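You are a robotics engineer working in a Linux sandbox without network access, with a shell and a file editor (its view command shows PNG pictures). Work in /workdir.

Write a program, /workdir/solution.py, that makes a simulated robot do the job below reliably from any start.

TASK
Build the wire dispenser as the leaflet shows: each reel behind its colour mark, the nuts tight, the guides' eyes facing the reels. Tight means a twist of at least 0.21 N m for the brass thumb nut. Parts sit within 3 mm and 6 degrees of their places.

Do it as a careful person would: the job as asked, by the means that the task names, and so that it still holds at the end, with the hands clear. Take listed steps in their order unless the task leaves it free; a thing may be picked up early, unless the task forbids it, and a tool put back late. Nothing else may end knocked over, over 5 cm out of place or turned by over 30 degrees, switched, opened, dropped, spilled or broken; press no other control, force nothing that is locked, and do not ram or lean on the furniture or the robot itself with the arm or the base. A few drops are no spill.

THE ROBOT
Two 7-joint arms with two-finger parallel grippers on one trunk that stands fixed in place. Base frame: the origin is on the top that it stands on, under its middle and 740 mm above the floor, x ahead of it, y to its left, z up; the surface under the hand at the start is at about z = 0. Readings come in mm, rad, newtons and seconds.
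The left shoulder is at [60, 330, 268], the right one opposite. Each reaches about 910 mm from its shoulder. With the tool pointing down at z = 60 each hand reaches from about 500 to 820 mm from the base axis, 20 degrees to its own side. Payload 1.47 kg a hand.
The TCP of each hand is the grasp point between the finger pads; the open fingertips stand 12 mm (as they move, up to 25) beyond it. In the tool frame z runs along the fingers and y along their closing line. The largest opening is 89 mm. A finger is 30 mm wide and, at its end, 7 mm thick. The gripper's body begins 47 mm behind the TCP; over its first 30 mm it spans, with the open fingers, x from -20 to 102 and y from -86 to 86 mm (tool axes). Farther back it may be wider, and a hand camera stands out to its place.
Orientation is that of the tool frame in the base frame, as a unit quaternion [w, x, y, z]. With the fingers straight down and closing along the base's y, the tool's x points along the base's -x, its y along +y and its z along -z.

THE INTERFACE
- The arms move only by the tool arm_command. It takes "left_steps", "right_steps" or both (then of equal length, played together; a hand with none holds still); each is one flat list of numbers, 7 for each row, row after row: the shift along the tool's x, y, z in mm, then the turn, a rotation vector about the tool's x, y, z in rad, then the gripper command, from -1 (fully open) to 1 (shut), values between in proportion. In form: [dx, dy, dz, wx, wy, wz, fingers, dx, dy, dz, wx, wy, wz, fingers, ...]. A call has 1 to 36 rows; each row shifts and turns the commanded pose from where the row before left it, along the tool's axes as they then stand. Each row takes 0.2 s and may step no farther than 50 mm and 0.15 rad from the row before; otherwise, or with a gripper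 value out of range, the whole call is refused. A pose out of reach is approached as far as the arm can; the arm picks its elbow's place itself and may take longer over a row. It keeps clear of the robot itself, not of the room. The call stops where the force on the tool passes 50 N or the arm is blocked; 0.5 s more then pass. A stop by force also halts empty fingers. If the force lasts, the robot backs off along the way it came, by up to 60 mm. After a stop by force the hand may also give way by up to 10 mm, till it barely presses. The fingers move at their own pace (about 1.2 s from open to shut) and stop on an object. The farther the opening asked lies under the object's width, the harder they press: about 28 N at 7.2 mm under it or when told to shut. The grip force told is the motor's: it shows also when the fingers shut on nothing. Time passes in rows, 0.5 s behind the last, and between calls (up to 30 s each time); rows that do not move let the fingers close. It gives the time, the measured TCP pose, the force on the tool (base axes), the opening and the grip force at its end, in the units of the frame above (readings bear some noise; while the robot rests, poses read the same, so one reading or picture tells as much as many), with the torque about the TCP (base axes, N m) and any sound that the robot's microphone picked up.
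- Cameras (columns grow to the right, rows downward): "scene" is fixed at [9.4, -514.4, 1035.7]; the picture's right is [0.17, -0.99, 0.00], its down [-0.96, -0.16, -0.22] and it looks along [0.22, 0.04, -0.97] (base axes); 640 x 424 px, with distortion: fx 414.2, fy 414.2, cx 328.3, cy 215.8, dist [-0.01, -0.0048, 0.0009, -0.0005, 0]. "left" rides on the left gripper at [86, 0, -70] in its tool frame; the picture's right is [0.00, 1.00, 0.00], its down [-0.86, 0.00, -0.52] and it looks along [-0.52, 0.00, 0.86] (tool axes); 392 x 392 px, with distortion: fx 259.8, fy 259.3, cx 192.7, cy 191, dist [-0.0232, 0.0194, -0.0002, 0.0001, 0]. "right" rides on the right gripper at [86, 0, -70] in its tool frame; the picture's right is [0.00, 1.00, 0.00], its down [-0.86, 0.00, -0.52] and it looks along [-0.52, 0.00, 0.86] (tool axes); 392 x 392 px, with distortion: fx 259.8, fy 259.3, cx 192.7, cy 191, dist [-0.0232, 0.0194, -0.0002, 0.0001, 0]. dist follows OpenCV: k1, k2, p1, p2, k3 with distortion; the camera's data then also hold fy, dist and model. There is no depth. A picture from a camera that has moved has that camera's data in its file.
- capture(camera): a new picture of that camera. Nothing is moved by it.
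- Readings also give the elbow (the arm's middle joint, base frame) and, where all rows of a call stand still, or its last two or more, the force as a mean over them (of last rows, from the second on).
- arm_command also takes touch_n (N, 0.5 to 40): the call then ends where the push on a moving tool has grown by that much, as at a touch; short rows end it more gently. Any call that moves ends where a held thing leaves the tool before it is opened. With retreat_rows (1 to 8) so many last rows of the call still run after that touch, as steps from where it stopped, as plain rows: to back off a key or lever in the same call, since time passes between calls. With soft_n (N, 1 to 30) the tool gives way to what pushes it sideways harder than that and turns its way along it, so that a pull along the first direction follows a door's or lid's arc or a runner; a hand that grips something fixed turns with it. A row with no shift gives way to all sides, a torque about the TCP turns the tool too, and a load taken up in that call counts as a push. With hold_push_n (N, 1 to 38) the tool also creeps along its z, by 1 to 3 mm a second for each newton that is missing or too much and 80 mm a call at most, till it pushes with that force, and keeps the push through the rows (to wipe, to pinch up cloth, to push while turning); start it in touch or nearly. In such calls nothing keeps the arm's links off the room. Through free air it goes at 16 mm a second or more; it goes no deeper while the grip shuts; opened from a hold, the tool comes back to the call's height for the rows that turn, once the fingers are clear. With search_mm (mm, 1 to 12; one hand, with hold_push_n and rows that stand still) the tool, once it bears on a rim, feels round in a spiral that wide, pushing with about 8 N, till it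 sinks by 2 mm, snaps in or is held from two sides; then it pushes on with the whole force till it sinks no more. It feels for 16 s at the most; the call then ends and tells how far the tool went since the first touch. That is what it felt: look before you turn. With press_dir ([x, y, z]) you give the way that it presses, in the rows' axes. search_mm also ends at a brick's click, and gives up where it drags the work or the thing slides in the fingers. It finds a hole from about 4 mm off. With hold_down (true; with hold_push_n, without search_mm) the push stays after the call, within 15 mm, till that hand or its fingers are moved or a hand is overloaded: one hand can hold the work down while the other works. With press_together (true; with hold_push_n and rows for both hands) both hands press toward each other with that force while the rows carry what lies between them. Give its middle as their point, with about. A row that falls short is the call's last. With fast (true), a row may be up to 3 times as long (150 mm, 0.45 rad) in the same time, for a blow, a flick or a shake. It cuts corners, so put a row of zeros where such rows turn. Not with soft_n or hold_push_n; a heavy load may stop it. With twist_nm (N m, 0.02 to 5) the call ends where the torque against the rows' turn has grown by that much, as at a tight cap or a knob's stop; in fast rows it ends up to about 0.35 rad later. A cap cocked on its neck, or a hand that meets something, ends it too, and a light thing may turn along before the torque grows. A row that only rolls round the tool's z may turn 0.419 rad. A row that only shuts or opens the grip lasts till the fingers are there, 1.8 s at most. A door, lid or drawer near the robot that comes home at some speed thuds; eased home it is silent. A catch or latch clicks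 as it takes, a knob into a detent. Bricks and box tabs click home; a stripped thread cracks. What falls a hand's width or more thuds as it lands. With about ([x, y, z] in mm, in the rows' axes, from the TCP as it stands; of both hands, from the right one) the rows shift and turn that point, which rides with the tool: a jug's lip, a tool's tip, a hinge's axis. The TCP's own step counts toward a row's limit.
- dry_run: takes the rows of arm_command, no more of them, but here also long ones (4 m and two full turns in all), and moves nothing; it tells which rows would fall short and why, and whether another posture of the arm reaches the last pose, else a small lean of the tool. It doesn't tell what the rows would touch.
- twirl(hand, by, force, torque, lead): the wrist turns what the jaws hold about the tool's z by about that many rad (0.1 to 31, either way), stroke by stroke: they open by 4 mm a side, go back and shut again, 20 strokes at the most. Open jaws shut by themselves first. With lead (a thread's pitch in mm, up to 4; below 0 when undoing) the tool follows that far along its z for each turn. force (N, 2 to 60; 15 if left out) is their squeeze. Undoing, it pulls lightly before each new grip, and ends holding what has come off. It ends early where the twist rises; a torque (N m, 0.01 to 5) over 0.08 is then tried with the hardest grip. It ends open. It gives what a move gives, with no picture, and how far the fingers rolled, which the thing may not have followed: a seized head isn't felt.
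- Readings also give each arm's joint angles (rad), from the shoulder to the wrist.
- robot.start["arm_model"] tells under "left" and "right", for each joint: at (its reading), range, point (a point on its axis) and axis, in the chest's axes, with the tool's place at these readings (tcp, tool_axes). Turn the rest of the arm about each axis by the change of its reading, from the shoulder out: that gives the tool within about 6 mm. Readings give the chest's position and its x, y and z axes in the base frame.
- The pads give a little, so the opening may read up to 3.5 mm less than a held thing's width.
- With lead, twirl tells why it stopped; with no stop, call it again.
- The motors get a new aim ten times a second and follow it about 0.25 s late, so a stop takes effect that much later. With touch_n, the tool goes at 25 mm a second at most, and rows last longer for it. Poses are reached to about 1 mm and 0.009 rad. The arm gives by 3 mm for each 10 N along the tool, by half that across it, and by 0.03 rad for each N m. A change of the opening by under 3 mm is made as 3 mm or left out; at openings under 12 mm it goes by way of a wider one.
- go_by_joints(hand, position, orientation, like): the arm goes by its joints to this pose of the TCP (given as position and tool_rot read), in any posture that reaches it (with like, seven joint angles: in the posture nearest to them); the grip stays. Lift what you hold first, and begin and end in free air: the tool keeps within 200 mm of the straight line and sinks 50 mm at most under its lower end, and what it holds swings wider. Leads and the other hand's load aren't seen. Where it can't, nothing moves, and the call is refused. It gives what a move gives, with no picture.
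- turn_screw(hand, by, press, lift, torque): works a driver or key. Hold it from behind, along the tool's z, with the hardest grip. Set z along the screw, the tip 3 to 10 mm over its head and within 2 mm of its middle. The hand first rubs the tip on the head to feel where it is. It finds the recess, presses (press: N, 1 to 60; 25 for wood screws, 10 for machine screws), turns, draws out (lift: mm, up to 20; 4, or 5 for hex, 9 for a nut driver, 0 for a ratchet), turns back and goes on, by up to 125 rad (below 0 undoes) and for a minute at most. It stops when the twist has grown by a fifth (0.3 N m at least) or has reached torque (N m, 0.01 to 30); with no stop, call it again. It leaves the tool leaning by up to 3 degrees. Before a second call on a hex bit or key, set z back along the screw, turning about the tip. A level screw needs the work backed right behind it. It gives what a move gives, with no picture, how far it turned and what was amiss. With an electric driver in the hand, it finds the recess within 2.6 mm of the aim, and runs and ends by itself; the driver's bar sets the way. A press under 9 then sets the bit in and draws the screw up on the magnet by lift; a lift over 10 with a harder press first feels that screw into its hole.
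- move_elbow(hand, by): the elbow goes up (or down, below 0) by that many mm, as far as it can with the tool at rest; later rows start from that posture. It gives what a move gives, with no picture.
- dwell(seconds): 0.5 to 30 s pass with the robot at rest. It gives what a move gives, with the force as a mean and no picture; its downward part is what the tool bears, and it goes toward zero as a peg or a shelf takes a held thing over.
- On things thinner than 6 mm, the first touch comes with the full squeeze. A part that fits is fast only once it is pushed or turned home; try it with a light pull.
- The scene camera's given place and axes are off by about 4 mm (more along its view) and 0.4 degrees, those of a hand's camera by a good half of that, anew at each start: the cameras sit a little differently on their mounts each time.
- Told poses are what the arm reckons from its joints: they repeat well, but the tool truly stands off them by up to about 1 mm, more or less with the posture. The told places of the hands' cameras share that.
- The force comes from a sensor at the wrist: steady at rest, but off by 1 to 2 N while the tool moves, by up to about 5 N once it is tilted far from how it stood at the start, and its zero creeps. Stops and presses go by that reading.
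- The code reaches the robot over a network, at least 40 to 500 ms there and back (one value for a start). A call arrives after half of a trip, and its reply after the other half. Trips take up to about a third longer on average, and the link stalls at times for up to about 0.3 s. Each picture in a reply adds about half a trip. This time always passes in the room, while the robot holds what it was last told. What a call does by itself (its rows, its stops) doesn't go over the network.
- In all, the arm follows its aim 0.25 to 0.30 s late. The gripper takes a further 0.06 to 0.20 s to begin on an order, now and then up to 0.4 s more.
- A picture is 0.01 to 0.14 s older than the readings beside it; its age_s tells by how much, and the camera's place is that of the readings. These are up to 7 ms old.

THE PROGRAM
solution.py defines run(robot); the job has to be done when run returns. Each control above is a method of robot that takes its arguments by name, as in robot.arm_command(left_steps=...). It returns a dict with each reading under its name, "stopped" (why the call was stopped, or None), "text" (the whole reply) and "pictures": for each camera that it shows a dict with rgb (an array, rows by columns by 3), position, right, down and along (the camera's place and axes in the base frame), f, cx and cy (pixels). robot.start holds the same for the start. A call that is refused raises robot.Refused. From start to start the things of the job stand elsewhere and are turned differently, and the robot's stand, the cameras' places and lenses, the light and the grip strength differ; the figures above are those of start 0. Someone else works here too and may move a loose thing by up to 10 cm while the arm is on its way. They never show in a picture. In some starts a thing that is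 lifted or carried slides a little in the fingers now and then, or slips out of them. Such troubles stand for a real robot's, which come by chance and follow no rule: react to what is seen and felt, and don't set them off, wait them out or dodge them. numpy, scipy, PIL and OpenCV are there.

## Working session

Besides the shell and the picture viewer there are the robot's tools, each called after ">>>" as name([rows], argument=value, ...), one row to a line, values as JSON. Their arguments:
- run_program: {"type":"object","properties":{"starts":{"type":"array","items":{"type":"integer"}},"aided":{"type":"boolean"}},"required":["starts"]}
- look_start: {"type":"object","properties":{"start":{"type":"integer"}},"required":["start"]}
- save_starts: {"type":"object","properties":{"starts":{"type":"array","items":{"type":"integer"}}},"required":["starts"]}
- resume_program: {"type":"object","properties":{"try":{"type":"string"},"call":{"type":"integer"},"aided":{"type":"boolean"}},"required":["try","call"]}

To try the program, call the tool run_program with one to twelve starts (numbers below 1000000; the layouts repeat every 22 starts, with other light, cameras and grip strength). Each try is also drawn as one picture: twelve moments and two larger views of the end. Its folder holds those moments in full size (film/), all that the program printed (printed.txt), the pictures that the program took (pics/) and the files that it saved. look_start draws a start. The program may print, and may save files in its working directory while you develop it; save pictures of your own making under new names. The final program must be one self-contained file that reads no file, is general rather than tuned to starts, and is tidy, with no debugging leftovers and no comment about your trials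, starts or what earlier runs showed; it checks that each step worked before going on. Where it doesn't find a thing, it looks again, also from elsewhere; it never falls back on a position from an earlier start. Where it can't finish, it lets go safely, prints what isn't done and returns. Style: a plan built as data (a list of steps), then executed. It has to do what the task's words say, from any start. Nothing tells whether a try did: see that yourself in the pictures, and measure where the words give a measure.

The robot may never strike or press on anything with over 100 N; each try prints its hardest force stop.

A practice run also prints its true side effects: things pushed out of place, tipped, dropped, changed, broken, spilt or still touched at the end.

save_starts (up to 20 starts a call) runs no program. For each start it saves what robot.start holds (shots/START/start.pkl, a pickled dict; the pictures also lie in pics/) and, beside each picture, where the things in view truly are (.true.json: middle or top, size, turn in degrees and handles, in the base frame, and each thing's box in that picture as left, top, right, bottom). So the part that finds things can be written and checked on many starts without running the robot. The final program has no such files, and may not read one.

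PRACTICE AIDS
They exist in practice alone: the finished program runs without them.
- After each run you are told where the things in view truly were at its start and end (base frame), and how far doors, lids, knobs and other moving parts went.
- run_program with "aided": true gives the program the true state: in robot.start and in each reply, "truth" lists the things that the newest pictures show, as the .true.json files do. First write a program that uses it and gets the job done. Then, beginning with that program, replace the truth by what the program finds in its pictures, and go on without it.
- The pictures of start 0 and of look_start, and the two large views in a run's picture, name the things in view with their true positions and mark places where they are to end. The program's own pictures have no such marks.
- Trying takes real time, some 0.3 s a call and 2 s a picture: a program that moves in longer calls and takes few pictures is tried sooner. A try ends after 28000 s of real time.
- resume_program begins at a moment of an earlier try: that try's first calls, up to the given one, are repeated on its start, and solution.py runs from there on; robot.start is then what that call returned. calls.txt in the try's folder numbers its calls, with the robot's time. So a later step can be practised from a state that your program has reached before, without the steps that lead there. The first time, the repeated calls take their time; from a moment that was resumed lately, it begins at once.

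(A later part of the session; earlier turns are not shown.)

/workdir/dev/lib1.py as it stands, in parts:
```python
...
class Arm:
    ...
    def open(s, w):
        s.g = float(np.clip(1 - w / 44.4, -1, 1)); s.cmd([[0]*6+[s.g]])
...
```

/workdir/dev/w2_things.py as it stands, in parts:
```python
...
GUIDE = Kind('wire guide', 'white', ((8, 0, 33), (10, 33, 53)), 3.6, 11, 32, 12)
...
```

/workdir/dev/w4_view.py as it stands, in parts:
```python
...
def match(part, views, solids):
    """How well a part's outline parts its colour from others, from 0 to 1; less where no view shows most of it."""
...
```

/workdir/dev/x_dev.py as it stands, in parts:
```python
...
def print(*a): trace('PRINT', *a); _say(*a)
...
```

```bash
cd /workdir && cat dev/w6_eyes.py dev/w7_job.py
```

```text
# ---------------------------------------------------------------- the eyes

STATIONS = [[(310, -690, 280, 0, -15), (330, -560, 280, 0, -15), (340, -430, 280, 0, -15),
             (335, -290, 280, 0, -15), (320, -140, 280, 0, -15)],
            [(220, -90, 280, 70, -15), (300, -230, 260, 90, -10), (310, -400, 260, 90, -10),
             (300, -480, 260, -90, -10), (250, -620, 260, -90, -15), (130, -680, 280, -90, -15)]]
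ALL_ROUND = (80, 0, -90, -170)      # sides for the camera, counted from the one that faces away from the column
CLEAR = 0.55                        # a part that matches the pictures this well is taken to be there


class Eyes:
    """Keeps the bench up to date from pictures of the hand camera."""

    def __init__(self, arm, bench):
        self.arm, self.bench = arm, bench
        self.mount = np.zeros(6)
        self.column = [Cylinder(arm.column, UP, 66, 15), Cylinder(arm.column, UP, 48, 330)]

    def look(self):
        return View(self.arm.robot.capture(camera='right')['pictures']['right'], self.arm.reading, self.mount)

    def look_round(self, point, turns):
        """Views from about over a point, with the camera on several sides of it."""
        arm, side = self.arm, bearing(point - self.arm.column)
        places = [arm.column + max(arm.radius(point) - back, INNER_RADIUS + 10) * heading(side) for back in (0, 40, 80)]
        return [self.look() for turn in turns
                if any(arm.travel(np.r_[place[:2], CRUISE, side + turn, 0]) for place in places)]

    def screens(self, but=None):
        """All that may hide something: everything but the plate."""
        return self.column + self.bench.solids(but)[1:]

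    def sifted(self, kind, views, but=None):
        """The views with a kind's colour left unknown where other things show it."""
        alike = self.column + self.bench.alike(kind.colour, but)
        return [view.without(kind.colour, alike, self.bench.base.plate) for view in views]

    def survey(self):
        """Finds the base and all loose parts; looks from more places where something is missing."""
        arm, bench, views = self.arm, self.bench, []
        find = self.find_strays if bench.marks else self.find_laid_out
        if arm.flipped:
            arm.take_posture(False)
        for stations in STATIONS:
            views += [self.look() for pose in stations if arm.travel(np.array(pose, float))]
            if not self.search_base(views):
                continue
            if not bench.marks or stations is not STATIONS[0]:
                views += self.look_round(bench.base.foot, ALL_ROUND)
            if not bench.marks:
                self.calibrate(views)
                bench.marks = read_marks(bench.base, views)
                bench.leaflet = arm.tall = find_leaflet(views, self.column + bench.base.solids())
            bench.loose = [part for part in bench.loose if self.confirm(part, views, 1)]
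            for kind in KIT:
                if bench.missing(kind):
                    find(kind, views)
            if not any(map(bench.missing, KIT)):
                return
        if not bench.marks:
            raise Trouble('the base is not to be seen')

    def search_base(self, views):
        """Finds the base wherever it stands; False where the views do not show it."""
        def aligned(guess):
            screens = self.column + replace(self.bench, base=guess).solids()[1:]
            return align(guess, views, screens, (8, 8, 0, 0, 0, 4), (9, 7, 5, 4, 3, 2))

        guesses = guess_base(views, self.column) + ([self.bench.base] if self.bench.base else [])
        base, support = max(map(aligned, guesses), key=quality_of)
        if support > 0.5:
            self.bench.base = base
        return support > 0.5

    def calibrate(self, views):
        """Works out how the camera sits on the hand from the base as seen from all sides."""
        spread = (5, 5, 0, 0, 0, 2, 3, 3, 4, 0.3, 0.3, 0.3)
        self.bench.base, _ = align(self.bench.base, views, self.screens(), spread, (7, 5, 3, 2, 2), mount=self.mount)

    def find_laid_out(self, kind, views):
        """Adds the parts of a kind that stand as the kit was laid out to the bench."""
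        bench, views = self.bench, self.sifted(kind, views)
        places = spots(views, kind, [kind.height - 3], bench.base.plate)
        found = [standing(kind, spot, views, self.screens()) for spot in places]
        for part, quality in sorted(found, key=quality_of, reverse=True):
            if bench.missing(kind) and quality > CLEAR and clearance(part.middle[None], self.screens()) > 4:
                bench.loose.append(part)
                if kind is GUIDE:
                    bench.rack.append(Box(raised(part.foot, 8), part.axes, [27, 15, 8]))

    def find_strays(self, kind, views):
        """Looks closely at the places where a part that was moved or has fallen may be."""
        heights, visited = kind.radius / 2 + np.array([0, 12, 25, 50, 75]), []
        for spot in spots(self.sifted(kind, views), kind, heights, self.bench.base.plate):
            if self.bench.missing(kind) and len(visited) < 3 and all(apart(spot, other) > 40 for other in visited):
                visited.append(spot)
                self.examine(kind, spot)

    def examine(self, kind, spot):
        """Looks at a spot from all round and adds the part that rests there to the bench; returns it, or None."""
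        views = self.sifted(kind, self.look_round(spot, (110, 35, -35, -110)))
        part, quality = fallen(kind, spot, views, self.screens(), self.bench.base.plate)
        if len(views) < 2 or quality < CLEAR:
            return None
        self.bench.loose.append(part)
        return part

    def confirm(self, part, views, leeway):
        """Corrects the place of a loose part, which may be off by about leeway; False where it is not there."""
        turn = 2 * leeway * (part.kind is GUIDE or 10 < part.tilt < 170)
        seen, quality = rated(part, self.sifted(part.kind, views, part), self.screens(but=part),
                              (leeway, leeway, 0, 0, 0, turn), [*range(2 * leeway, 2, -1), 2, 2])
        if quality > CLEAR:
            part.foot, part.axes = seen.foot, seen.axes
        return quality > CLEAR

    def find_base(self, view, leeway, held=None):
        """Corrects the base's place, which may be off by about leeway; False where it is not there."""
        screens = self.screens() + (self.in_hand(held).solids() if held else [])
        base, support = align(self.bench.base, [view], screens, (leeway, leeway, 0, 0, 0, leeway / 3),
                              [*range(round(1.5 * leeway), 2, -1), 2, 2])
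        if support > 0.6:
            self.bench.base = base
        return support > 0.6

    def in_hand(self, held):
        return held.moved(self.arm.position, self.arm.axes)

    def find_held(self, held, view):
        """Corrects how far a round part has slid down in the fingers; False where it lies otherwise."""
        part = self.in_hand(held)
        score, slide = max((sharpness(part.moved(-UP * slide), view), slide) for slide in np.arange(-6, 16, 0.5))
        if abs(slide) > 2:
            held.foot = held.foot - slide * UP @ self.arm.axes
        return score > 2.6

    def shows(self, kind, lane, lift=0.0):
        """Whether a fitted part is seen at its place, or lift over it, from here or else from another side."""
        def there(view):
            self.find_base(view, 2)
            part = self.bench.base.seat(kind, lane).moved(UP * lift)
            _, quality = rated(part, self.sifted(kind, [view], (kind, lane)), self.screens(but=(kind, lane)),
                               (0.7, 0.7, 1.5, 0, 0, 0), (2, 2))
            return quality > CLEAR

        place = self.bench.base.seat(kind, lane).foot
        if apart(self.arm.position, place) < 40 and there(self.look()):
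            return True
        return any(there(view) for view in self.look_round(place, (0, 45)))


# ---------------------------------------------------------------- the job

GAP = 8.0               # between each open finger and a part
LEANS = (-60.0, 35.0)   # how far the hand can lean with its fingertips at the table
SOCKET_RADIUS = 141.0   # a guide can be put into a socket this far from the column
TORQUE = 0.34           # N m, on a nut
ATTEMPTS = 5


def grasps(part):
    """Poses that take a standing part, with the lowest corner of the fingertips at its kind's height."""
    kind = part.kind
    azimuths = part.yaw + np.array([0, 180]) if kind is GUIDE else np.arange(0, 360, 15)
    for lean in (0, 12, 24):
        corner = min(9.0, lean / 2)
        anchor = part.foot + UP * (kind.tips + (15 - corner) * math.sin(math.radians(lean)))
        for azimuth in azimuths:
            yield np.r_[anchor - tool_axes(azimuth, lean) @ [corner, 0, fingertip(kind.width)], azimuth, lean]


def righting_grasps(part, width):
    """Poses that take a fallen part across its axis, so that leaning the hand turns it toward upright."""
    anchor = part.middle if part.kind in REELS.values() else max(part.solids(), key=lambda solid: solid.girth).middle
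    azimuths = bearing(part.axes[:, 2]) + np.arange(0, 360, 180 if part.tilt < 170 else 15)
    for azimuth, lean in itertools.product(azimuths, (LEANS[0], -55, -40, -20, 0, 15, 30, LEANS[1])):
        for depth, corner in ((12, 0), (6, 0), (5, 6), (4, 9), (3, 11.5)):
            on_pad = [corner * np.sign(lean), 0, fingertip(width) - depth]
            pose = np.r_[anchor - tool_axes(azimuth, lean) @ on_pad, azimuth, lean]
            if hand_at(pose, width)[:, 2].min() > 0.2:
                yield pose
                break


def upright_lean(held):
    """The lean of the hand at which a held part stands upright."""
    return math.degrees(math.atan2(-held.axes[0, 2], -held.axes[2, 2]))


def holding(held, foot, azimuth):
    """The pose that stands a held part upright with its foot there."""
    lean = upright_lean(held)
    return np.r_[foot - tool_axes(azimuth, lean) @ held.foot, azimuth, lean]


class Job:
    def __init__(self, robot):
        self.arm, self.bench = Arm(robot), Bench()
        self.eyes = Eyes(self.arm, self.bench)
        self.held = None        # the part in the fingers, in the tool's frame
        self.width = 0.0        # what it measures between them

    def room(self, pose, opening, solids):
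        """How far the hand stays from the solids, the table and the arm's column."""
        points = hand_at(pose, opening)
        column = np.linalg.norm(points[:, :2] - self.arm.column[:2], axis=1).min() - COLUMN_ROOM
        return min(clearance(points, solids, 10.0), column + 2, 10.0 if points[:, 2].min() > 0 else -1.0)

    def go_over(self, poses, opening, solids, flipped=None, penalty=lambda pose: 0.0):
        """Goes above the best of the poses that the arm can come straight down to, and returns that pose."""
        def cost(entry):
            room, pose = entry
            _, turn, joint = self.arm.swing_to(pose)
            return penalty(pose) + 0.3 * abs(pose[4]) - room + max(0, abs(joint) - 115) / 10 + abs(turn) / 90

        roomy = [(room, pose) for pose in poses if (room := self.room(pose, opening, solids)) > 1.5]
        if roomy:
            for _ in self.arm.postures(self.arm.must_flip(roomy[0][1]) or flipped):
                for _, pose in sorted(roomy, key=cost)[:4]:
                    if self.arm.travel(raised(pose, CRUISE), [pose]):
                        return pose
        raise Trouble('no room for the hand')

    def choose(self, kind):
        """The loose part of a kind that stands best and has most room round it."""
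        parts = [part for part in self.bench.loose if part.kind is kind]
        if not parts:
            raise Trouble('no %s is to be seen' % kind.name)
        return min(parts, key=lambda part: part.tilt - clearance(part.middle[None], self.bench.solids(but=part), 60.0))

    def take(self, part, flipped):
        """Grips a loose part and lifts it, looking on the way down that it is still there."""
        def poses():
            return righting_grasps(part, width) if part.tilt > 1 else grasps(part)

        def tilt_left(pose):
            lean = upright_lean(part.moved(np.zeros(3), tool_axes(*pose[3:]).T))
            return abs(lean - np.clip(lean, *LEANS))

        arm, name = self.arm, part.kind.name
        width = 2 * GUIDE.radius if part.kind is GUIDE and abs(part.axes[2, 1]) > 0.7 else part.kind.width
        arm.grip(OPEN)
        pose = self.go_over(poses(), width + 2 * GAP, self.bench.solids(but=part), flipped, tilt_left)
        for _ in range(2):
            if not self.eyes.find_again(part):
                raise Trouble('the %s is not where it was' % name)
            pose = min(poses(), key=lambda other: abs(wrap(other[3] - pose[3])) + abs(other[4] - pose[4]))
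            arm.grip(width + 2 * GAP)
            arm.settle(raised(pose, pose[2] + 45))
        if not arm.move(pose, touch_n=6):
            raise Trouble('the fingers met something on their way to the %s' % name)
        arm.settle(pose)
        arm.grip(0)
        if not -8.5 < arm.opening - width < 2.5:
            arm.grip(width + 2 * GAP)
            raise Trouble('the fingers did not close on the %s' % name)
        self.bench.loose.remove(part)
        self.held, self.width = part.moved(-arm.position @ arm.axes, arm.axes.T), width
        self.held.foot[1] = 0
        arm.move(raised(pose, pose[2] + 20), step=10)
        arm.rise()

    def holds(self):
        return self.held is not None and self.arm.opening > self.width - 8.5

    def let_go(self):
        self.arm.grip(self.width + 2 * GAP)
        self.held = None
        self.arm.rise()

    def put_down(self):
        """Sets the held part on a free place of the table, as near to upright as the hand can turn it."""
        arm, solids = self.arm, self.bench.solids()
        places = [arm.column + radius * heading(side) for radius in (290, 340, 390) for side in range(-65, 50, 8)]
        places.sort(key=lambda place: -clearance(place[None], solids, 200.0))
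        lean = np.clip(upright_lean(self.held), *LEANS)
        points = np.vstack([hand_points(round(self.width)), self.held.hull])
        poses = []
        for place, turn in itertools.product(places[:4], range(0, 360, 30)):
            azimuth = bearing(place - arm.column) + turn
            axes = tool_axes(azimuth, lean)
            pose = np.r_[(place - axes @ self.held.middle)[:2], 1 - (points @ axes[2]).min(), azimuth, lean]
            if 280 < arm.radius(pose[:3] - 300 * axes[:, 2]) < 520:
                poses.append(pose)
        pose = self.go_over(poses, self.width + 2 * GAP, solids)
        arm.move(raised(pose, pose[2] + 25))
        arm.move(raised(pose, pose[2] - 3), step=3, touch_n=3)
        self.let_go()

    def aim(self, leeway):
        """Sees afresh where the base stands and how far the held part has slid."""
        view = self.eyes.look()
        if not self.holds():
            raise Slipped('the part has left the fingers')
        if self.held.kind is not GUIDE and not self.eyes.find_held(self.held, view):
            raise Trouble('the %s lies askew in the fingers' % self.held.kind.name)
        return self.eyes.find_base(view, leeway, self.held)

    def put_in(self, lane):
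        """Lowers the held part over its spindle, or into its socket, as far as the hand can follow."""
        arm, bench, kind = self.arm, self.bench, self.held.kind
        entry = SOCKET_TOP if kind is GUIDE else SPINDLE_TOP

        def at(height, turn):
            return holding(self.held, raised(bench.base.seat(kind, lane).foot, height), bench.base.yaw + turn)

        def goal():
            palm = hand_at(at(0, 0), 60)[np.abs(hand_points(60)[:, 1]) < 10, 2].min()
            return kind.seat if kind is GUIDE else max(kind.seat + THREAD_LENGTH * (kind is NUT), SPINDLE_TOP + 4 - palm)

        place = bench.base.seat(kind, lane).foot
        poses = [at(goal(), turn) for turn in range(0, 360, 180 if kind is GUIDE else 15)]
        solids = [solid for solid in bench.solids() if kind is GUIDE or apart(solid.middle, place) > 1]
        turn = self.go_over(poses, kind.width + 2 * GAP, solids)[3] - bench.base.yaw
        if not self.aim(3):
            raise Trouble('the base is not where it was')
        arm.settle(at(entry + 16, turn))
        self.aim(1)
        arm.settle(at(entry + 16, turn))
        low, bears = at(goal(), turn), goal() < kind.seat + 0.1 or kind is NUT
        if arm.move(at(entry + 3, turn), touch_n=5):
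            arm.settle(at(entry + 3, turn))
            arm.move(raised(low, low[2] - 2 * bears), touch_n=5)
        for _ in range(3):
            if arm.position[2] - low[2] < 2:
                return
            if not bears:
                arm.rise(low[2] + 80)
            found = arm.feel_in(7, 4)
            if kind is GUIDE and found:
                return
            if kind is not GUIDE:
                self.aim(1)
                low = at(goal(), turn)
        if arm.position[2] - low[2] >= 2:
            raise Trouble('the %s does not go in' % kind.name)

    def empty_hand(self):
        self.arm.rise()
        if self.holds():
            self.put_down()
        self.held = None
        self.arm.grip(OPEN)

    def attempt(self, name, action, arguments):
        """Carries out a step of the plan, taking stock again after each trouble; False where it cannot be done."""
        for count in range(ATTEMPTS):
            try:
                if count:
                    self.empty_hand()
                    self.eyes.survey()
                action(self, *arguments)
                return True
            except (Trouble, self.arm.robot.Refused) as trouble:
                print('%s: %s' % (name, trouble))
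        return False

    # The steps of the plan.

    def get_ready(self):
        self.arm.park_other()
        self.arm.take_posture(False)
        self.eyes.survey()

    def mount(self, kind, lane):
        """Fetches a part, standing it up first if it has fallen over, and puts it in its place."""
        part = self.choose(kind)
        for _ in range(3):
            if part.tilt > 1:
                self.take(part, None)
                self.put_down()
                self.eyes.survey()
                part = self.choose(kind)
        if part.tilt > 1:
            raise Trouble('the %s does not stand up' % kind.name)
        self.take(part, self.arm.must_flip(self.bench.base.seat(kind, lane).foot) or (False if kind is NUT else None))
        try:
            self.put_in(lane)
        except Slipped:
            print('The %s has slipped out of the fingers.' % kind.name)
        self.let_go()
        self.bench.fitted.append((kind, lane))
        if not self.eyes.shows(kind, lane, THREAD_LENGTH * (kind is NUT)):
            self.bench.fitted.pop()
            raise Trouble('the %s is not in its place' % kind.name)

    def mount_reel(self, lane):
        self.mount(REELS[self.bench.marks[lane]], lane)

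    def tighten(self, lane):
        """Runs a nut down till two tries in a row end at the torque, and looks that it is down."""
        arm, bench = self.arm, self.bench
        foot, opening = bench.base.seat(NUT, lane).foot, NUT.width + 2 * GAP
        place = foot + UP * (8.5 + fingertip(NUT.width))
        if arm.flipped:
            arm.take_posture(False)
        arm.grip(opening)
        solids = [solid for solid in bench.solids() if apart(solid.middle, foot) > 1]
        pose = self.go_over([np.r_[place, azimuth, 0] for azimuth in range(0, 360, 15)], opening, solids, False)
        if not arm.move(pose, touch_n=6):
            raise Trouble('the fingers met something on their way to the nut')
        stops = 0
        for _ in range(7):
            arm.settle(np.r_[place, arm.pose[3], 0])
            arm.twirl(by=15.0, force=15, lead=THREAD_PITCH, torque=TORQUE)
            stops = stops + 1 if 'torque asked' in str(arm.reading['stopped']) else 0
            if stops > 1:
                break
        arm.grip(opening)
        arm.rise()
        if stops < 2 or not self.eyes.shows(NUT, lane):
            raise Trouble('the nut is not tight')

    def make_room(self):
        """Slides the base, by a reel, till the hand can get to all sockets past the arm's column."""
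        arm, bench = self.arm, self.bench
        for _ in range(3):
            sockets = [bench.base.seat(GUIDE, lane).foot for lane in range(3)]
            lane = int(np.argmin([arm.radius(socket) for socket in sockets]))
            if arm.radius(sockets[lane]) >= SOCKET_RADIUS:
                return
            way = bench.base.axes[:, 1]
            length = next(length for length in itertools.count() if arm.radius(sockets[lane] + length * way) > SOCKET_RADIUS + 5)
            reel = bench.base.seat(REELS[bench.marks[lane]], lane)
            solids = [solid for solid in bench.solids() if apart(solid.middle, reel.foot) > 1]
            opening = reel.kind.width + 2 * GAP
            arm.grip(opening)
            poses = [np.r_[reel.foot[:2], 55, bench.base.yaw + turn, 0] for turn in (0, 15, -15, 180, 165, 195)]
            pose = self.go_over(poses, opening, solids)
            if not arm.move(pose, touch_n=6):
                raise Trouble('the fingers met something on their way to the reel')
            arm.grip(0)
            arm.move(np.r_[pose[:3] + way * (length + 8), pose[3:]], step=3)
            arm.settle(np.r_[arm.position[:2], pose[2:]])
            arm.grip(opening)
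            arm.rise()
            arm.grip(OPEN)
            self.eyes.survey()


def each_lane(name, action, *arguments):
    return [('%s %d' % (name, lane + 1), action, (*arguments, lane)) for lane in range(3)]


PLAN = [('find the kit', Job.get_ready, ()),
        *each_lane('brake hub', Job.mount, BRAKE),
        *each_lane('reel', Job.mount_reel),
        *each_lane('clamp hub', Job.mount, CLAMP),
        ('make room for the guides', Job.make_room, ()),
        *itertools.chain(*zip(each_lane('nut', Job.mount, NUT), each_lane('tighten nut', Job.tighten))),
        *each_lane('guide', Job.mount, GUIDE)]


def run(robot):
    job = Job(robot)
    for done, step in enumerate(PLAN):
        if not job.attempt(*step):
            job.attempt('let go', Job.empty_hand, ())
            print('Not done: %s.' % ', '.join(name for name, _, _ in PLAN[done:]))
            return
    print('The dispenser is built.')
```

```bash
cd /workdir && cat dev/x_dev.py dev/x_drop.py dev/x_data.py tmp/vd.py tmp/t16.py tmp/t14.py tmp/r14.sh dev/mk.sh
```

```text
# ---- dev only: logging
import pickle, time, traceback
np.set_printoptions(precision=1, suppress=True, linewidth=200, floatmode='fixed', legacy='1.25')
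_log = open('trace.txt', 'w')
_say = print
def trace(*a): _say(*a, file=_log, flush=True)
def print(*a): trace('PRINT', *a); _say(*a)
def short(x):
    if isinstance(x, Part): return '<%s %s tilt %.0f yaw %.0f>' % (x.kind.name, x.foot, x.tilt, x.yaw)
    if isinstance(x, Base): return '<base %s %.1f>' % (x.foot[:2], x.yaw)
    if isinstance(x, Kind): return x.name
    if isinstance(x, View): return 'v%d' % x.n
    if isinstance(x, float): return '%.2f' % x
    if isinstance(x, list) and x and isinstance(x[0], (np.ndarray, Box, Cylinder)): return '.'
    if isinstance(x, (list, tuple)): return '[' + ' '.join(short(y) for y in x[:12]) + ']'
    if isinstance(x, (int, str, bool, np.ndarray, np.generic)) or x is None: return str(x)
    return '.'
class Spy:
    def __init__(s, robot): s.robot, s.start, s.Refused, s.n, s.truth, s.picture = robot, robot.start, robot.Refused, 0, None, None
    def __getattr__(s, name):
        def call(**k):
            try: r = getattr(s.robot, name)(**k)
            except s.Refused as e: trace('   REFUSED', name, str(e)[:150]); raise
            s.n += 1
            if name == 'capture': s.truth, s.picture = r.get('truth'), r['pictures']['right']; return r
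            if name == 'dry_run':
                if 'fall short' in r['text']: trace('   call', s.n, 'no reach', r['text'][:160].replace('\n', '|'))
                return r
            odd = [l for l in r['text'].split('\n') if not l.startswith(('left', 'right_', 'chest', 'clock', 'truth', 'right joints', 'strokes', 'every row'))]
            if odd: trace('   call', s.n, name, np.array(r['right_position']), ' | '.join(odd).replace('; the commanded pose', '#').split('#')[0][:170])
            return r
        return call
def logged(cls, name, after=lambda s, *a: ''):
    f = getattr(cls, name)
    def g(s, *a, **k):
        r = f(s, *a, **k)
        trace(' ', name, *[short(x) for x in a if short(x) != '.'][:3], '->', short(r), after(s, *a))
        return r
    setattr(cls, name, g)
_look, _count, _qual = Eyes.look, [0], [0]
def look(s):
    v = _look(s); _count[0] += 1; v.n = _count[0]; b = s.bench; spy = s.arm.robot
    pickle.dump({'picture': spy.picture, 'reading': {k: x for k, x in s.arm.reading.items() if k not in ('pictures', 'truth')}, 'truth': spy.truth, 'mount': s.mount.copy(), 'call': spy.n,
                 'fixtures': [(f.middle, f.axes, f.half) for f in b.fixtures], 'fitted': [(k.name, l) for k, l in b.fitted], 'base': b.base and (b.base.foot, b.base.yaw), 'loose': [(p.kind.name, p.foot, p.axes) for p in b.loose]}, open('v%03d.pkl' % v.n, 'wb'))
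    return v
Eyes.look = look
_align, _best, _fallen = align, best_fit, fallen
def align(*a, **k):
    r = _align(*a, **k); _qual[0] = r[1]; return r
def best_fit(*a):
    r = _best(*a); _qual[0] = r[1]; return r
def fallen(kind, spot, views, solids):
    r = _fallen(kind, spot, views, solids); trace('    fallen', short(views), short(r)); return r
logged(Eyes, 'survey', lambda s: 'v%d %s mount %s %s\n     ' % (_count[0], short(s.bench.base), s.mount, s.bench.marks) + ' '.join('%s%s%s' % (p.kind.name[:5], p.foot.round().astype(int).tolist(), '' if p.tilt < 1 else 'TILT%.0f' % p.tilt) for p in s.bench.loose))
logged(Eyes, 'search_base', lambda s, *a: short(s.bench.base))
logged(Eyes, 'find_again', lambda s, *a: 'v%d q %.2f' % (_count[0], _qual[0]))
logged(Eyes, 'find_base', lambda s, *a: '%s q %.2f' % (short(s.bench.base), _qual[0]))
logged(Eyes, 'find_held'); logged(Eyes, 'shows', lambda s, *a: 'v%d q %.2f' % (_count[0], _qual[0]))
logged(Job, 'go_over', lambda s, *a: np.array(s.arm.reading['right_joint angles']))
logged(Job, 'take', lambda s, *a: 'w %.1f' % s.arm.opening); logged(Job, 'put_down'); logged(Arm, 'take_posture'); logged(Arm, 'feel_in')
logged(Job, 'put_in', lambda s, *a: 'foot %s' % (s.eyes.in_hand(s.held).foot - s.bench.base.seat(s.held.kind, a[0]).foot))
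_attempt, _run = Job.attempt, run
def attempt(s, name, *a):
    trace('==', name, 't', s.arm.reading['clock'], 'call', s.arm.robot.n); return _attempt(s, name, *a)
Job.attempt = attempt
def run(robot):
    try: _run(Spy(robot))
    except Exception: trace(traceback.format_exc()); raise


# ---- dev only: lets a part fall after so many rows
import zlib
Arm.drop_after = None
_command = Arm.command
def command(s, rows, **options):
    if s.drop_after is not None:
        if len(rows) > s.drop_after and not options:
            k, s.drop_after = s.drop_after, None
            wide = float(np.clip(1 - 2 * (s.opening + 10) / OPEN, -1, 1))
            late = [[*row[:6], wide] for row in (rows + [[0.0] * 7] * 4)[k:k + 4]]
            _command(s, rows[:k] + late)
            trace('   DROPPED near', s.position)
            _command(s, [[0.0] * 6 + [s.fingers]])
            s.aim = s.position, s.axes
            raise Slipped('the part has left the fingers')
        s.drop_after = max(0, s.drop_after - len(rows))
    return _command(s, rows, **options)
Arm.command = command
def rng_of(job):
    if not hasattr(job, 'rng'): job.rng = np.random.default_rng(zlib.crc32(job.arm.robot.start['pictures']['right']['rgb'].tobytes()))
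    return job.rng


# ---- dev only: dataset of dropped parts
_mount = Job.mount
ORDER = ['brake hub', 'wire reel', 'clamp hub', 'thumb nut', 'wire guide']
drops = []
def mount(s, kind, lane):
    rng = rng_of(s)
    if not hasattr(s, 'level'): s.level = rng.choice([0, 1, 2, 2, 3, 3]); trace('level', s.level)
    rank = [kind.name.endswith(n) for n in ORDER].index(True)
    if rank < s.level: return _mount(s, kind, lane)
    arm = s.arm
    try:
        part = s.choose(kind)
        s.take(part, arm.must_flip(s.bench.base.seat(kind, lane).foot) or None)
        arm.drop_after = int(rng.integers(0, 16))
        s.put_in(lane)
    except Slipped: pass
    except Trouble as t:
        trace('TROUBLE', t); arm.drop_after = None; arm.rise()
        if s.held is None:
            if 'part' in dir() and part in s.bench.loose: s.bench.loose.remove(part)
            return
    arm.drop_after = None; s.held = None; where = arm.position
    arm.grip(OPEN); arm.rise()
    if arm.flipped: arm.take_posture(False)
    first, seen = _count[0] + 1, {}
    for st in STATIONS[0]:
        s.eyes.look_from([st])
        for t in arm.robot.truth: seen[t['name'], tuple(t['centre'])] = t
    known = [p.middle for p in s.bench.loose if p.kind is kind] + [s.bench.base.seat(*e).middle for e in s.bench.fitted if e[0] is kind] + [d['truth']['centre'] for d in drops if d['truth'] and d['kind'] == kind.name]
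    new = [t for t in seen.values() if t['name'] == kind.name and all(np.linalg.norm(np.subtract(t['centre'], k)) > 6 for k in known)]
    last = _count[0]
    if new: s.eyes.look_round(np.array(new[0]['centre']), (135, 45, -45, -135))
    drops.append(dict(kind=kind.name, lane=lane, where=where, truth=new[0] if new else None, far=list(range(first, last + 1)), close=list(range(last + 1, _count[0] + 1))))
    trace('DROP', drops[-1]); pickle.dump(drops, open('drops.pkl', 'wb'))
    if new:
        c = np.array(new[0]['centre']); s.bench.fixtures.append(Box(c, np.eye(3), [kind.radius if kind is not GUIDE else 15] * 2 + [kind.radius]))
Job.mount = mount
PLAN = [(n, mount if a is _mount else a, g) for n, a, g in PLAN if not n.startswith(('tighten', 'make room'))]
_survey = Eyes.survey
def survey(s):
    if not s.bench.marks: _survey(s)
Eyes.survey = survey
ATTEMPTS = 2
# helpers for vNNN.pkl datasets
import os,sys,glob,re,pickle
os.environ['OMP_NUM_THREADS']='1'
for m in os.environ.get('MODS','w0_head w1_geo w2_things w3_arm w4_view w5_find').split(): exec(open('/workdir/dev/%s.py'%m).read())
from PIL import Image
np.set_printoptions(precision=1,suppress=True,linewidth=200)
KINDS = {k.name: k for k in KIT}
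def lv(d,n):
    p=pickle.load(open('%s/v%03d.pkl'%(d,n),'rb')); v=View(p['picture'],p['reading'],p['mount']); v.rec=p; v.n=n; return v
def bench_of(v):
    p=v.rec; b=Bench(base=Base(p['base'][0],turned(p['base'][1])),marks=('yellow','white','blue'))
    b.fitted=[(KINDS[k],l) for k,l in p['fitted']]; b.loose=[Part(f,a,KINDS[k]) for k,f,a in p['loose']]; F=[Box(*f) for f in p.get('fixtures',[])]; b.rack=[f for f in F if abs(f.half[0]-27)<0.1 and f.half[1]==15]; b.leaflet=[f for f in F if f not in b.rack and f.half[2]>100]; b.junk=[f for f in F if f not in b.rack+b.leaflet]
    return b
def save(ims,out,cols):
    ims=[np.clip(i if i.ndim==3 else np.dstack([i*255]*3),0,255).astype(np.uint8) for i in ims]
    H=max(i.shape[0] for i in ims);W=max(i.shape[1] for i in ims)
    ims=[np.pad(i,((0,H-i.shape[0]),(0,W-i.shape[1]),(0,0))) for i in ims]
    while len(ims)%cols: ims.append(ims[0]*0)
    Image.fromarray(np.vstack([np.hstack(ims[i:i+cols]) for i in range(0,len(ims),cols)])).save(out)
def drops():
    out=[]
    for f in sorted(glob.glob('/workdir/runs/021_*/drops.pkl')):
        for i,d in enumerate(pickle.load(open(f,'rb'))):
            t=d['truth']; d['dir']=os.path.dirname(f); d['id']='%s.%d'%(f.split('start')[1][:2],i)
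            if t and (t['tilt']>3 or abs(t['foot_top_z'][0]-12*(t['foot_top_z'][0]>6))<1 and d['kind'] not in('wire guide','brake hub')): out.append(d)
    return out
def crop(v,centre,things=(),half=40,S=3,text=''):
    im=cv2.resize(np.pad(v.rgb,((200,200),(200,200),(0,0))),None,fx=S,fy=S,interpolation=cv2.INTER_CUBIC)
    for p,c in zip(things,((255,0,255),(0,255,255),(255,255,0))):
        o=p.edges(v)[0]
        for q in np.round((v.project(o)+200.5)*S-0.5).astype(int): cv2.circle(im,tuple(map(int,q)),1,c,-1)
    c=np.clip(v.project(np.array(centre,float))+200,half,790-half).astype(int)
    im=np.ascontiguousarray(im[(c[1]-half)*S:(c[1]+half)*S,(c[0]-half)*S:(c[0]+half)*S])
    cv2.putText(im,text,(2,12),0,0.45,(0,255,255),1); return im
# replay of confirm / shows qualities on a run's saved views
import os; os.environ['MODS']='w0_head w1_geo w2_things w3_arm w4_view w5_find w6_eyes'
exec(open('/workdir/tmp/vd.py').read())
import collections
class A: column=np.array([60.,-330,0])
res=collections.defaultdict(list)
for d in sys.argv[1:]:
    for line in open(d+'/trace.txt'):
        m=re.match(r'\s+shows (.*?) (\d)( [\d.]+)? -> (\w+) v(\d+) q ([\d.]+)',line)
        if m:
            k=KINDS[m[1]]; lane=int(m[2]); lift=float(m[3] or 0); v=lv(d,int(m[5])); b=bench_of(v); e=Eyes(A,b); e.find_base(v,2)
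            def q(lift,lane=lane):
                part=b.base.seat(k,lane).moved(UP*lift); vs=e.sifted(k,[v],(k,lane)); sc=e.screens(but=(k,lane))
                p,s=align(part,vs,sc,(0.7,0.7,1.5,0,0,0),(2,2)); return s,match(p,vs,sc)
            s,mm=q(lift); res['shows',k.name,m[4]].append((s*max(mm,0))**.5)
            if (s*max(mm,0))**.5<0.65: print(d,line.strip(),'support %.2f match %.2f'%(s,mm))
            if k is NUT: s,mm=q(7-lift); res['wrong height',k.name,lift].append((s*max(mm,0))**.5)
            if lane<2 and (k,lane+1) not in b.fitted: s,mm=q(lift,lane+1); res['absent',k.name].append((s*max(mm,0))**.5)
        m=re.match(r'\s+find_again <(.*?) \[(.*?)\].*-> (\w+) v(\d+) q ([\d.]+)',line)
        if m:
            k=KINDS[m[1]]; foot=np.array(m[2].split(),float); v=lv(d,int(m[4])); b=bench_of(v); e=Eyes(A,b)
            part=min([p for p in b.loose if p.kind is k],key=lambda p:apart(p.foot,foot))
            seen,quality=rated(part,e.sifted(k,[v],part),e.screens(but=part),(3,3,0,0,0,6*(k is GUIDE)),[6,5,4,3,2,2])
            res['again',k.name,m[3]].append(quality); res['diff',k.name,m[3]].append(apart(seen.foot,foot))
            if quality<0.65: print(d,line.strip(),'%.2f'%quality)
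for key in sorted(res,key=str): print(key,len(res[key]),'min %.2f med %.2f max %.2f'%(min(res[key]),np.median(res[key]),max(res[key])))
exec(open('/workdir/tmp/vd.py').read())
import time
COLUMN=[Cylinder([60,-330,0], UP, 66, 15), Cylinder([60,-330,0], UP, 48, 330)]
ims=[]
D=drops(); D=D[int(sys.argv[1])::2] if len(sys.argv)<3 else [d for d in D if d['id'] in sys.argv[2:]]
for d in D:
    k=KINDS[d['kind']]; t=d['truth']; c=np.array(t['centre']); t0=time.time()
    far=[lv(d['dir'],n) for n in d['far']]; close=[lv(d['dir'],n) for n in d['close']]; b=bench_of(far[0])
    f=lambda vs:[v.without(k.colour,COLUMN+b.alike(k.colour)+b.junk,b.base.solids()[0]) for v in vs]
    far,close=f(far),f(close); H=k.radius/2+np.array([0,12,25,50,75])
    S=spots(far,k,H); dist=[apart(s,c) for s in S]; r=next((i for i,x in enumerate(dist) if x<28),None)
    S2=spots(close,k,H); s=min(S2,key=lambda s:apart(s,c)) if len(S2) else c; t1=time.time()
    p,q=fallen(k,s,close,b.solids()[1:]+COLUMN,b.solids()[0])
    print('%-6s %-16s far rank %s of %d; spot %s | err %s tilt %.0f true %d q %.2f low %.1f (%.1f %.1f s)'%(d['id'],k.name,r,len(S),s-c,p.middle-c,p.tilt,t['tilt'],q,p.lowest,t1-t0,time.time()-t1),flush=True)
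    ims+=[crop(v,c,[p],text=d["id"]) for v in (close[:4:2] if len(sys.argv)<3 else close)]
save(ims,'tmp/a%s.png'%sys.argv[1],8 if len(ims)>16 else 4)
(python tmp/t14.py 0 > tmp/o0.txt 2>&1 & python tmp/t14.py 1 > tmp/o1.txt 2>&1; wait); cat tmp/o0.txt tmp/o1.txt | sort -k2,2 -k1,1 | sed -E 's/spot \[[^]]*\]//; s/  +/ /g'
#!/bin/bash
cd /workdir/dev; cat "$@" > ../solution.py; python -m py_compile ../solution.py
```

View /workdir/start0/pics/000_scene.png

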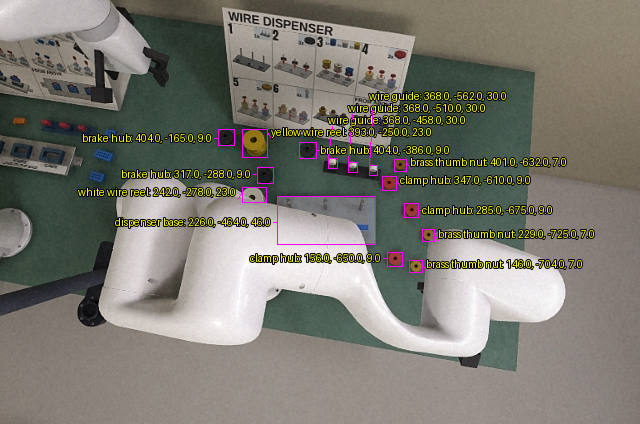

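```bash
cd /workdir && ls runs | tail -20 && ls runs/020_*24*/ | head -20 && sed -n 1,80p runs/020_*24*/trace.txt | cut -c1-200
```

```text
018_start3
018_start5
018_start6
018_start7
018_start8
018_start9
019_start3
020_start22
020_start24
020_start29
021_start30
021_start31
021_start33
021_start34
021_start36
021_start37
021_start38
021_start40
021_start41
021_start47
calls.txt
film
film.png
pics
printed.txt
solution.py
trace.txt
v001.pkl
v002.pkl
v003.pkl
v004.pkl
v005.pkl
v006.pkl
v007.pkl
v008.pkl
v009.pkl
v010.pkl
v011.pkl
v012.pkl
v013.pkl
== find the kit t 0.0 call 0
  take_posture False -> None 
  search_base [v1 v2 v3 v4 v5] -> True <base [ 262.1 -465.9] -85.1>
  survey -> None v9 <base [ 262.4 -465.9] -85.1> mount [ 0.3 -1.5  2.1  0.2  0.0 -0.2] ('yellow', 'white', 'blue')
     yello[314, -252, 0] white[204, -265, 0] blue [91, -235, 0] wire [368, -458, 4] wire [368, -562, 4] wire [368, -510, 4] brake[336, -139, 0] brake[418, -421, 0] brake[411, -284, 0] clamp[326, -634,
== brake hub 1 t 37.0 call 30
  go_over 58.00 [. . . . . . . . .] None -> [ 335.6 -138.7   25.7  285.0    0.0] [ 0.1 -0.4  0.5  2.6  0.2  0.9  1.7]
  find_again <brake hub [ 335.0 -139.2    0.0] tilt 0 yaw 0> -> True v10 q 0.93
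  find_again <brake hub [ 335.5 -139.8    0.0] tilt 0 yaw 0> -> True v11 q 0.86
  take <brake hub [ 335.5 -139.8    0.0] tilt 0 yaw 0> None -> None w 42.0
  go_over [[ 282.8 -375.6   48.1  -85.1   -0.2] [ 282.8 -375.6   48.1  -70.1   -0.2] [ 282.7 -375.7   48.1  -55.1   -0.2] [ 282.7 -375.7   48.1  -40.1   -0.2] [ 282.6 -375.8   48.1  -25.1   -0.2] [ 28
  find_held <brake hub [ 0.2  0.0 25.4] tilt 180 yaw -75> v12 -> True 
  find_base v12 3 <brake hub [ 0.2  0.0 25.4] tilt 180 yaw -75> -> True <base [ 262.7 -465.7] -85.0> q 1.00
  find_held <brake hub [ 0.2  0.0 25.4] tilt 180 yaw -75> v13 -> True 
  find_base v13 1 <brake hub [ 0.2  0.0 25.4] tilt 180 yaw -75> -> True <base [ 262.6 -465.9] -85.0> q 0.99
  put_in 0 -> None foot [ 0.5 -0.4 10.0]
  find_base v14 2 -> True <base [ 262.6 -465.8] -85.1> q 0.99
  shows brake hub 0 0.00 -> True v14 q 0.84
== brake hub 2 t 85.4 call 60
  go_over 58.00 [. . . . . . . . .] None -> [ 410.7 -284.0   25.7  315.0    0.0] [ 0.1 -0.3  0.1  2.5  0.0  0.9  0.9]
  find_again <brake hub [ 410.3 -284.3    0.0] tilt 0 yaw 0> -> True v15 q 0.89
  find_again <brake hub [ 410.8 -284.9    0.0] tilt 0 yaw 0> -> True v16 q 0.72
  take <brake hub [ 410.8 -284.9    0.0] tilt 0 yaw 0> None -> None w 40.7
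  go_over [[ 290.6 -463.7   48.0  -85.1   -0.0] [ 290.6 -463.7   48.0  -70.1   -0.0] [ 290.7 -463.7   48.0  -55.1   -0.0] [ 290.8 -463.6   48.0  -40.1   -0.0] [ 290.8 -463.5   48.0  -25.1   -0.0] [ 29
  find_held <brake hub [-0.3  0.0 25.8] tilt 180 yaw -45> v17 -> True 
  find_base v17 3 <brake hub [-0.3  0.0 25.8] tilt 180 yaw -45> -> True <base [ 262.5 -466.0] -85.1> q 0.99
  find_held <brake hub [-0.3  0.0 25.8] tilt 180 yaw -45> v18 -> True 
  find_base v18 1 <brake hub [-0.3  0.0 25.8] tilt 180 yaw -45> -> True <base [ 262.6 -466.1] -85.1> q 0.94
  put_in 1 -> None foot [0.3 0.1 9.8]
  find_base v19 2 -> True <base [ 262.2 -465.9] -85.1> q 0.99
  shows brake hub 1 0.00 -> True v19 q 0.86
== brake hub 3 t 120.3 call 91
  go_over 58.00 [. . . . . . . . .] None -> [ 417.8 -421.1   25.7  240.0    0.0] [-0.3 -0.3  0.1  2.5  0.0  0.9  1.8]
  find_again <brake hub [ 418.2 -421.3    0.0] tilt 0 yaw 0> -> True v20 q 0.95
  find_again <brake hub [ 418.1 -422.1    0.0] tilt 0 yaw 0> -> True v21 q 0.82
  take <brake hub [ 418.1 -422.1    0.0] tilt 0 yaw 0> None -> None w 41.6
  go_over [[ 297.6 -550.8   48.1  -85.1   -0.3] [ 297.5 -550.8   48.1  -70.1   -0.3] [ 297.4 -550.8   48.1  -55.1   -0.3] [ 297.4 -550.9   48.1  -40.1   -0.3] [ 297.3 -551.0   48.1  -25.1   -0.3] [ 29
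  find_held <brake hub [ 0.3  0.0 25.5] tilt 180 yaw -120> v22 -> True 
  find_base v22 3 <brake hub [ 0.3  0.0 25.5] tilt 180 yaw -120> -> True <base [ 262.0 -466.2] -85.1> q 0.94
  find_held <brake hub [ 0.3  0.0 25.5] tilt 180 yaw -120> v23 -> True 
  find_base v23 1 <brake hub [ 0.3  0.0 25.5] tilt 180 yaw -120> -> True <base [ 262.0 -466.5] -85.1> q 0.90
  put_in 2 -> None foot [-0.2 -0.8 10.4]
  find_base v24 2 -> True <base [ 262.5 -466.4] -85.1> q 0.96
  shows brake hub 2 0.00 -> True v24 q 1.00
== reel 1 t 153.2 call 118
  go_over 72.00 [. . . . . . . . .] None -> [ 314.3 -251.9   39.6  270.0    0.0] [ 0.0 -0.7  0.3  2.8  0.2  1.0  1.7]
  find_again <yellow wire reel [ 314.0 -252.1    0.0] tilt 0 yaw 0> -> True v25 q 0.86
  find_again <yellow wire reel [ 314.5 -252.8    0.0] tilt 0 yaw 0> -> True v26 q 0.81
  take <yellow wire reel [ 314.5 -252.8    0.0] tilt 0 yaw 0> None -> None w 56.0
  go_over [[ 283.0 -376.7   61.7  -85.1   -0.2] [ 283.0 -376.7   61.7  -70.1   -0.2] [ 283.1 -376.6   61.7  -55.1   -0.2] [ 283.2 -376.6   61.7  -40.1   -0.2] [ 283.2 -376.5   61.7  -25.1   -0.2] [ 28
  find_held <yellow wire reel [-0.5  0.0 39.7] tilt 180 yaw -90> v27 -> True 
  find_base v27 3 <yellow wire reel [-0.5  0.0 39.7] tilt 180 yaw -90> -> True <base [ 262.6 -465.8] -85.1> q 0.97
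  find_held <yellow wire reel [-0.5  0.0 39.7] tilt 180 yaw -90> v28 -> True 
  find_base v28 1 <yellow wire reel [-0.5  0.0 39.7] tilt 180 yaw -90> -> True <base [ 262.5 -466.0] -85.1> q 1.00
   call 145 arm_command [ 283.6 -376.5   61.9] stopped in row 3 (right hand): the force on the tool changed by as much as was asked
  put_in 0 -> None foot [ 0.7 -0.4  0.2]
  find_base v29 2 -> True <base [ 262.5 -465.7] -85.1> q 0.98
  shows yellow wire reel 0 0.00 -> True v29 q 0.98
== reel 2 t 187.7 call 148
  take_posture True -> None 
  go_over 72.00 [. . . . . . . . .] None -> [ 203.6 -265.4   39.6  255.0    0.0] [ 0.8 -0.5 -0.2  2.7  3.0 -0.9 -0.7]
  find_again <white wire reel [ 204.4 -265.1    0.0] tilt 0 yaw 0> -> True v30 q 0.92
  find_again <white wire reel [ 204.4 -266.4    0.0] tilt 0 yaw 0> -> True v31 q 0.80
  take <white wire reel [ 204.4 -266.4    0.0] tilt 0 yaw 0> None -> None w 56.0
  go_over [[ 290.4 -463.6   61.9  -85.1    0.1] [ 290.5 -463.6   61.9  -70.1    0.1] [ 290.6 -463.5   61.9  -55.1    0.1] [ 290.6 -463.5   61.9  -40.1    0.1] [ 290.6 -463.4   61.9  -25.1    0.1] [ 29
  find_held <white wire reel [-0.2  0.0 39.9] tilt 180 yaw -105> v32 -> True 
  find_base v32 3 <white wire reel [-0.2  0.0 39.9] tilt 180 yaw -105> -> True <base [ 263.1 -466.2] -85.1> q 1.00
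  find_held <white wire reel [-0.2  0.0 39.9] tilt 180 yaw -105> v33 -> True 
  find_base v33 1 <white wire reel [-0.2  0.0 39.9] tilt 180 yaw -105> -> True <base [ 263.0 -466.2] -85.1> q 0.99
   call 176 arm_command [ 290.4 -463.9   62.0] stopped in row 3 (right hand): the force on the tool changed by as much as was asked
  put_in 1 -> None foot [-0.4  0.1  0.1]
  find_base v34 2 -> True <base [ 262.9 -465.9] -85.1> q 1.00
  shows white wire reel 1 0.00 -> True v34 q 0.94
== reel 3 t 229.6 call 179
  go_over 72.00 [. . . . . . . . .] None -> [  91.8 -234.0   43.8   60.0   24.0] [ 2.5 -0.7 -1.1  2.7  2.8 -1.2 -2.3]
  find_again <blue wire reel [  90.7 -234.1    0.0] tilt 0 yaw 0> -> True v35 q 0.87
  find_again <blue wire reel [  91.2 -233.6    0.0] tilt 0 yaw 0> -> True v36 q 0.70
  take <blue wire reel [  91.2 -233.6    0.0] tilt 0 yaw 0> None -> None w 54.0
  go_over [[ 298.4 -551.8   85.5  -85.1   24.3] [ 298.5 -551.8   85.5  -70.1   24.3] [ 298.7 -551.7   85.5  -55.1   24.3] [ 298.8 -551.6   85.5  -40.1   24.3] [ 298.9 -551.5   85.5  -25.1   24.3] [ 29
  find_held <blue wire reel [17.5  0.0 40.2] tilt 156 yaw 62> v37 -> True 
```

```bash
cd /workdir && python - <<'E'
s=open('tmp/t16.py').read()
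s=s.replace("res['shows',k.name,m[4]].append((s*max(mm,0))**.5)","res['shows',k.name,m[4]].append(s)")
s=s.replace("res['wrong height',k.name,lift].append((s*max(mm,0))**.5)","res['wrong height',k.name,lift].append(s)")
s=s.replace("res['absent',k.name].append((s*max(mm,0))**.5)","res['absent',k.name].append(s)")
s=s.replace("if (s*max(mm,0))**.5<0.65: print(d,line.strip(),'support","if s<0.65 or k is GUIDE: print(d,line.strip(),'support")
s=s[:s.index("        m=re.match(r'\\s+find_again")]+s[s.index("for key in sorted"):]
open('tmp/t17.py','w').write(s)
E
python tmp/t17.py runs/020_* runs/021_*
```

```text
runs/020_start22 shows wire guide 0 0.00 -> True v84 q 0.85 support 0.85 match 0.77
runs/020_start22 shows wire guide 1 0.00 -> False v90 q 0.17 support 0.36 match 0.00
runs/020_start22 shows wire guide 1 0.00 -> True v103 q 0.42 support 0.42 match 0.61
runs/020_start24 shows brass thumb nut 2 -> True v74 q 0.60 support 0.60 match 0.99
runs/020_start24 shows wire guide 0 0.00 -> True v79 q 0.93 support 0.93 match 0.79
runs/020_start24 shows wire guide 1 0.00 -> True v84 q 0.93 support 0.93 match 0.72
runs/020_start24 shows wire guide 2 0.00 -> True v89 q 0.86 support 0.86 match 0.77
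runs/020_start29 shows brass thumb nut 2 -> True v88 q 0.57 support 0.55 match 0.96
runs/020_start29 shows wire guide 0 0.00 -> True v93 q 0.80 support 0.80 match 0.79
runs/020_start29 shows wire guide 1 0.00 -> True v98 q 0.80 support 0.82 match 0.82
runs/020_start29 shows wire guide 2 0.00 -> True v103 q 0.85 support 0.85 match 0.81
runs/021_start40 shows brake hub 0 0.00 -> True v14 q 0.80 support 0.65 match 0.31
('absent', 'brake hub') 23 min 0.06 med 0.17 max 0.31
('absent', 'brass thumb nut') 12 min 0.15 med 0.24 max 0.62
('absent', 'clamp hub') 8 min 0.00 med 0.06 max 0.19
('absent', 'white wire reel') 5 min 0.13 med 0.21 max 0.27
('absent', 'wire guide') 7 min 0.16 med 0.36 max 0.50
('absent', 'yellow wire reel') 5 min 0.15 med 0.17 max 0.24
('shows', 'blue wire reel', 'True') 5 min 0.87 med 0.98 max 1.00
('shows', 'brake hub', 'True') 33 min 0.65 med 0.79 max 0.88
('shows', 'brass thumb nut', 'True') 18 min 0.55 med 0.84 max 0.93
('shows', 'clamp hub', 'True') 12 min 0.80 med 0.86 max 1.00
('shows', 'white wire reel', 'True') 5 min 0.94 med 0.98 max 1.00
('shows', 'wire guide', 'False') 1 min 0.36 med 0.36 max 0.36
('shows', 'wire guide', 'True') 8 min 0.42 med 0.85 max 0.93
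('shows', 'yellow wire reel', 'True') 5 min 0.97 med 0.98 max 1.00
('wrong height', 'brass thumb nut', 0.0) 9 min 0.21 med 0.28 max 0.38
('wrong height', 'brass thumb nut', 7.0) 9 min 0.14 med 0.25 max 0.30
```

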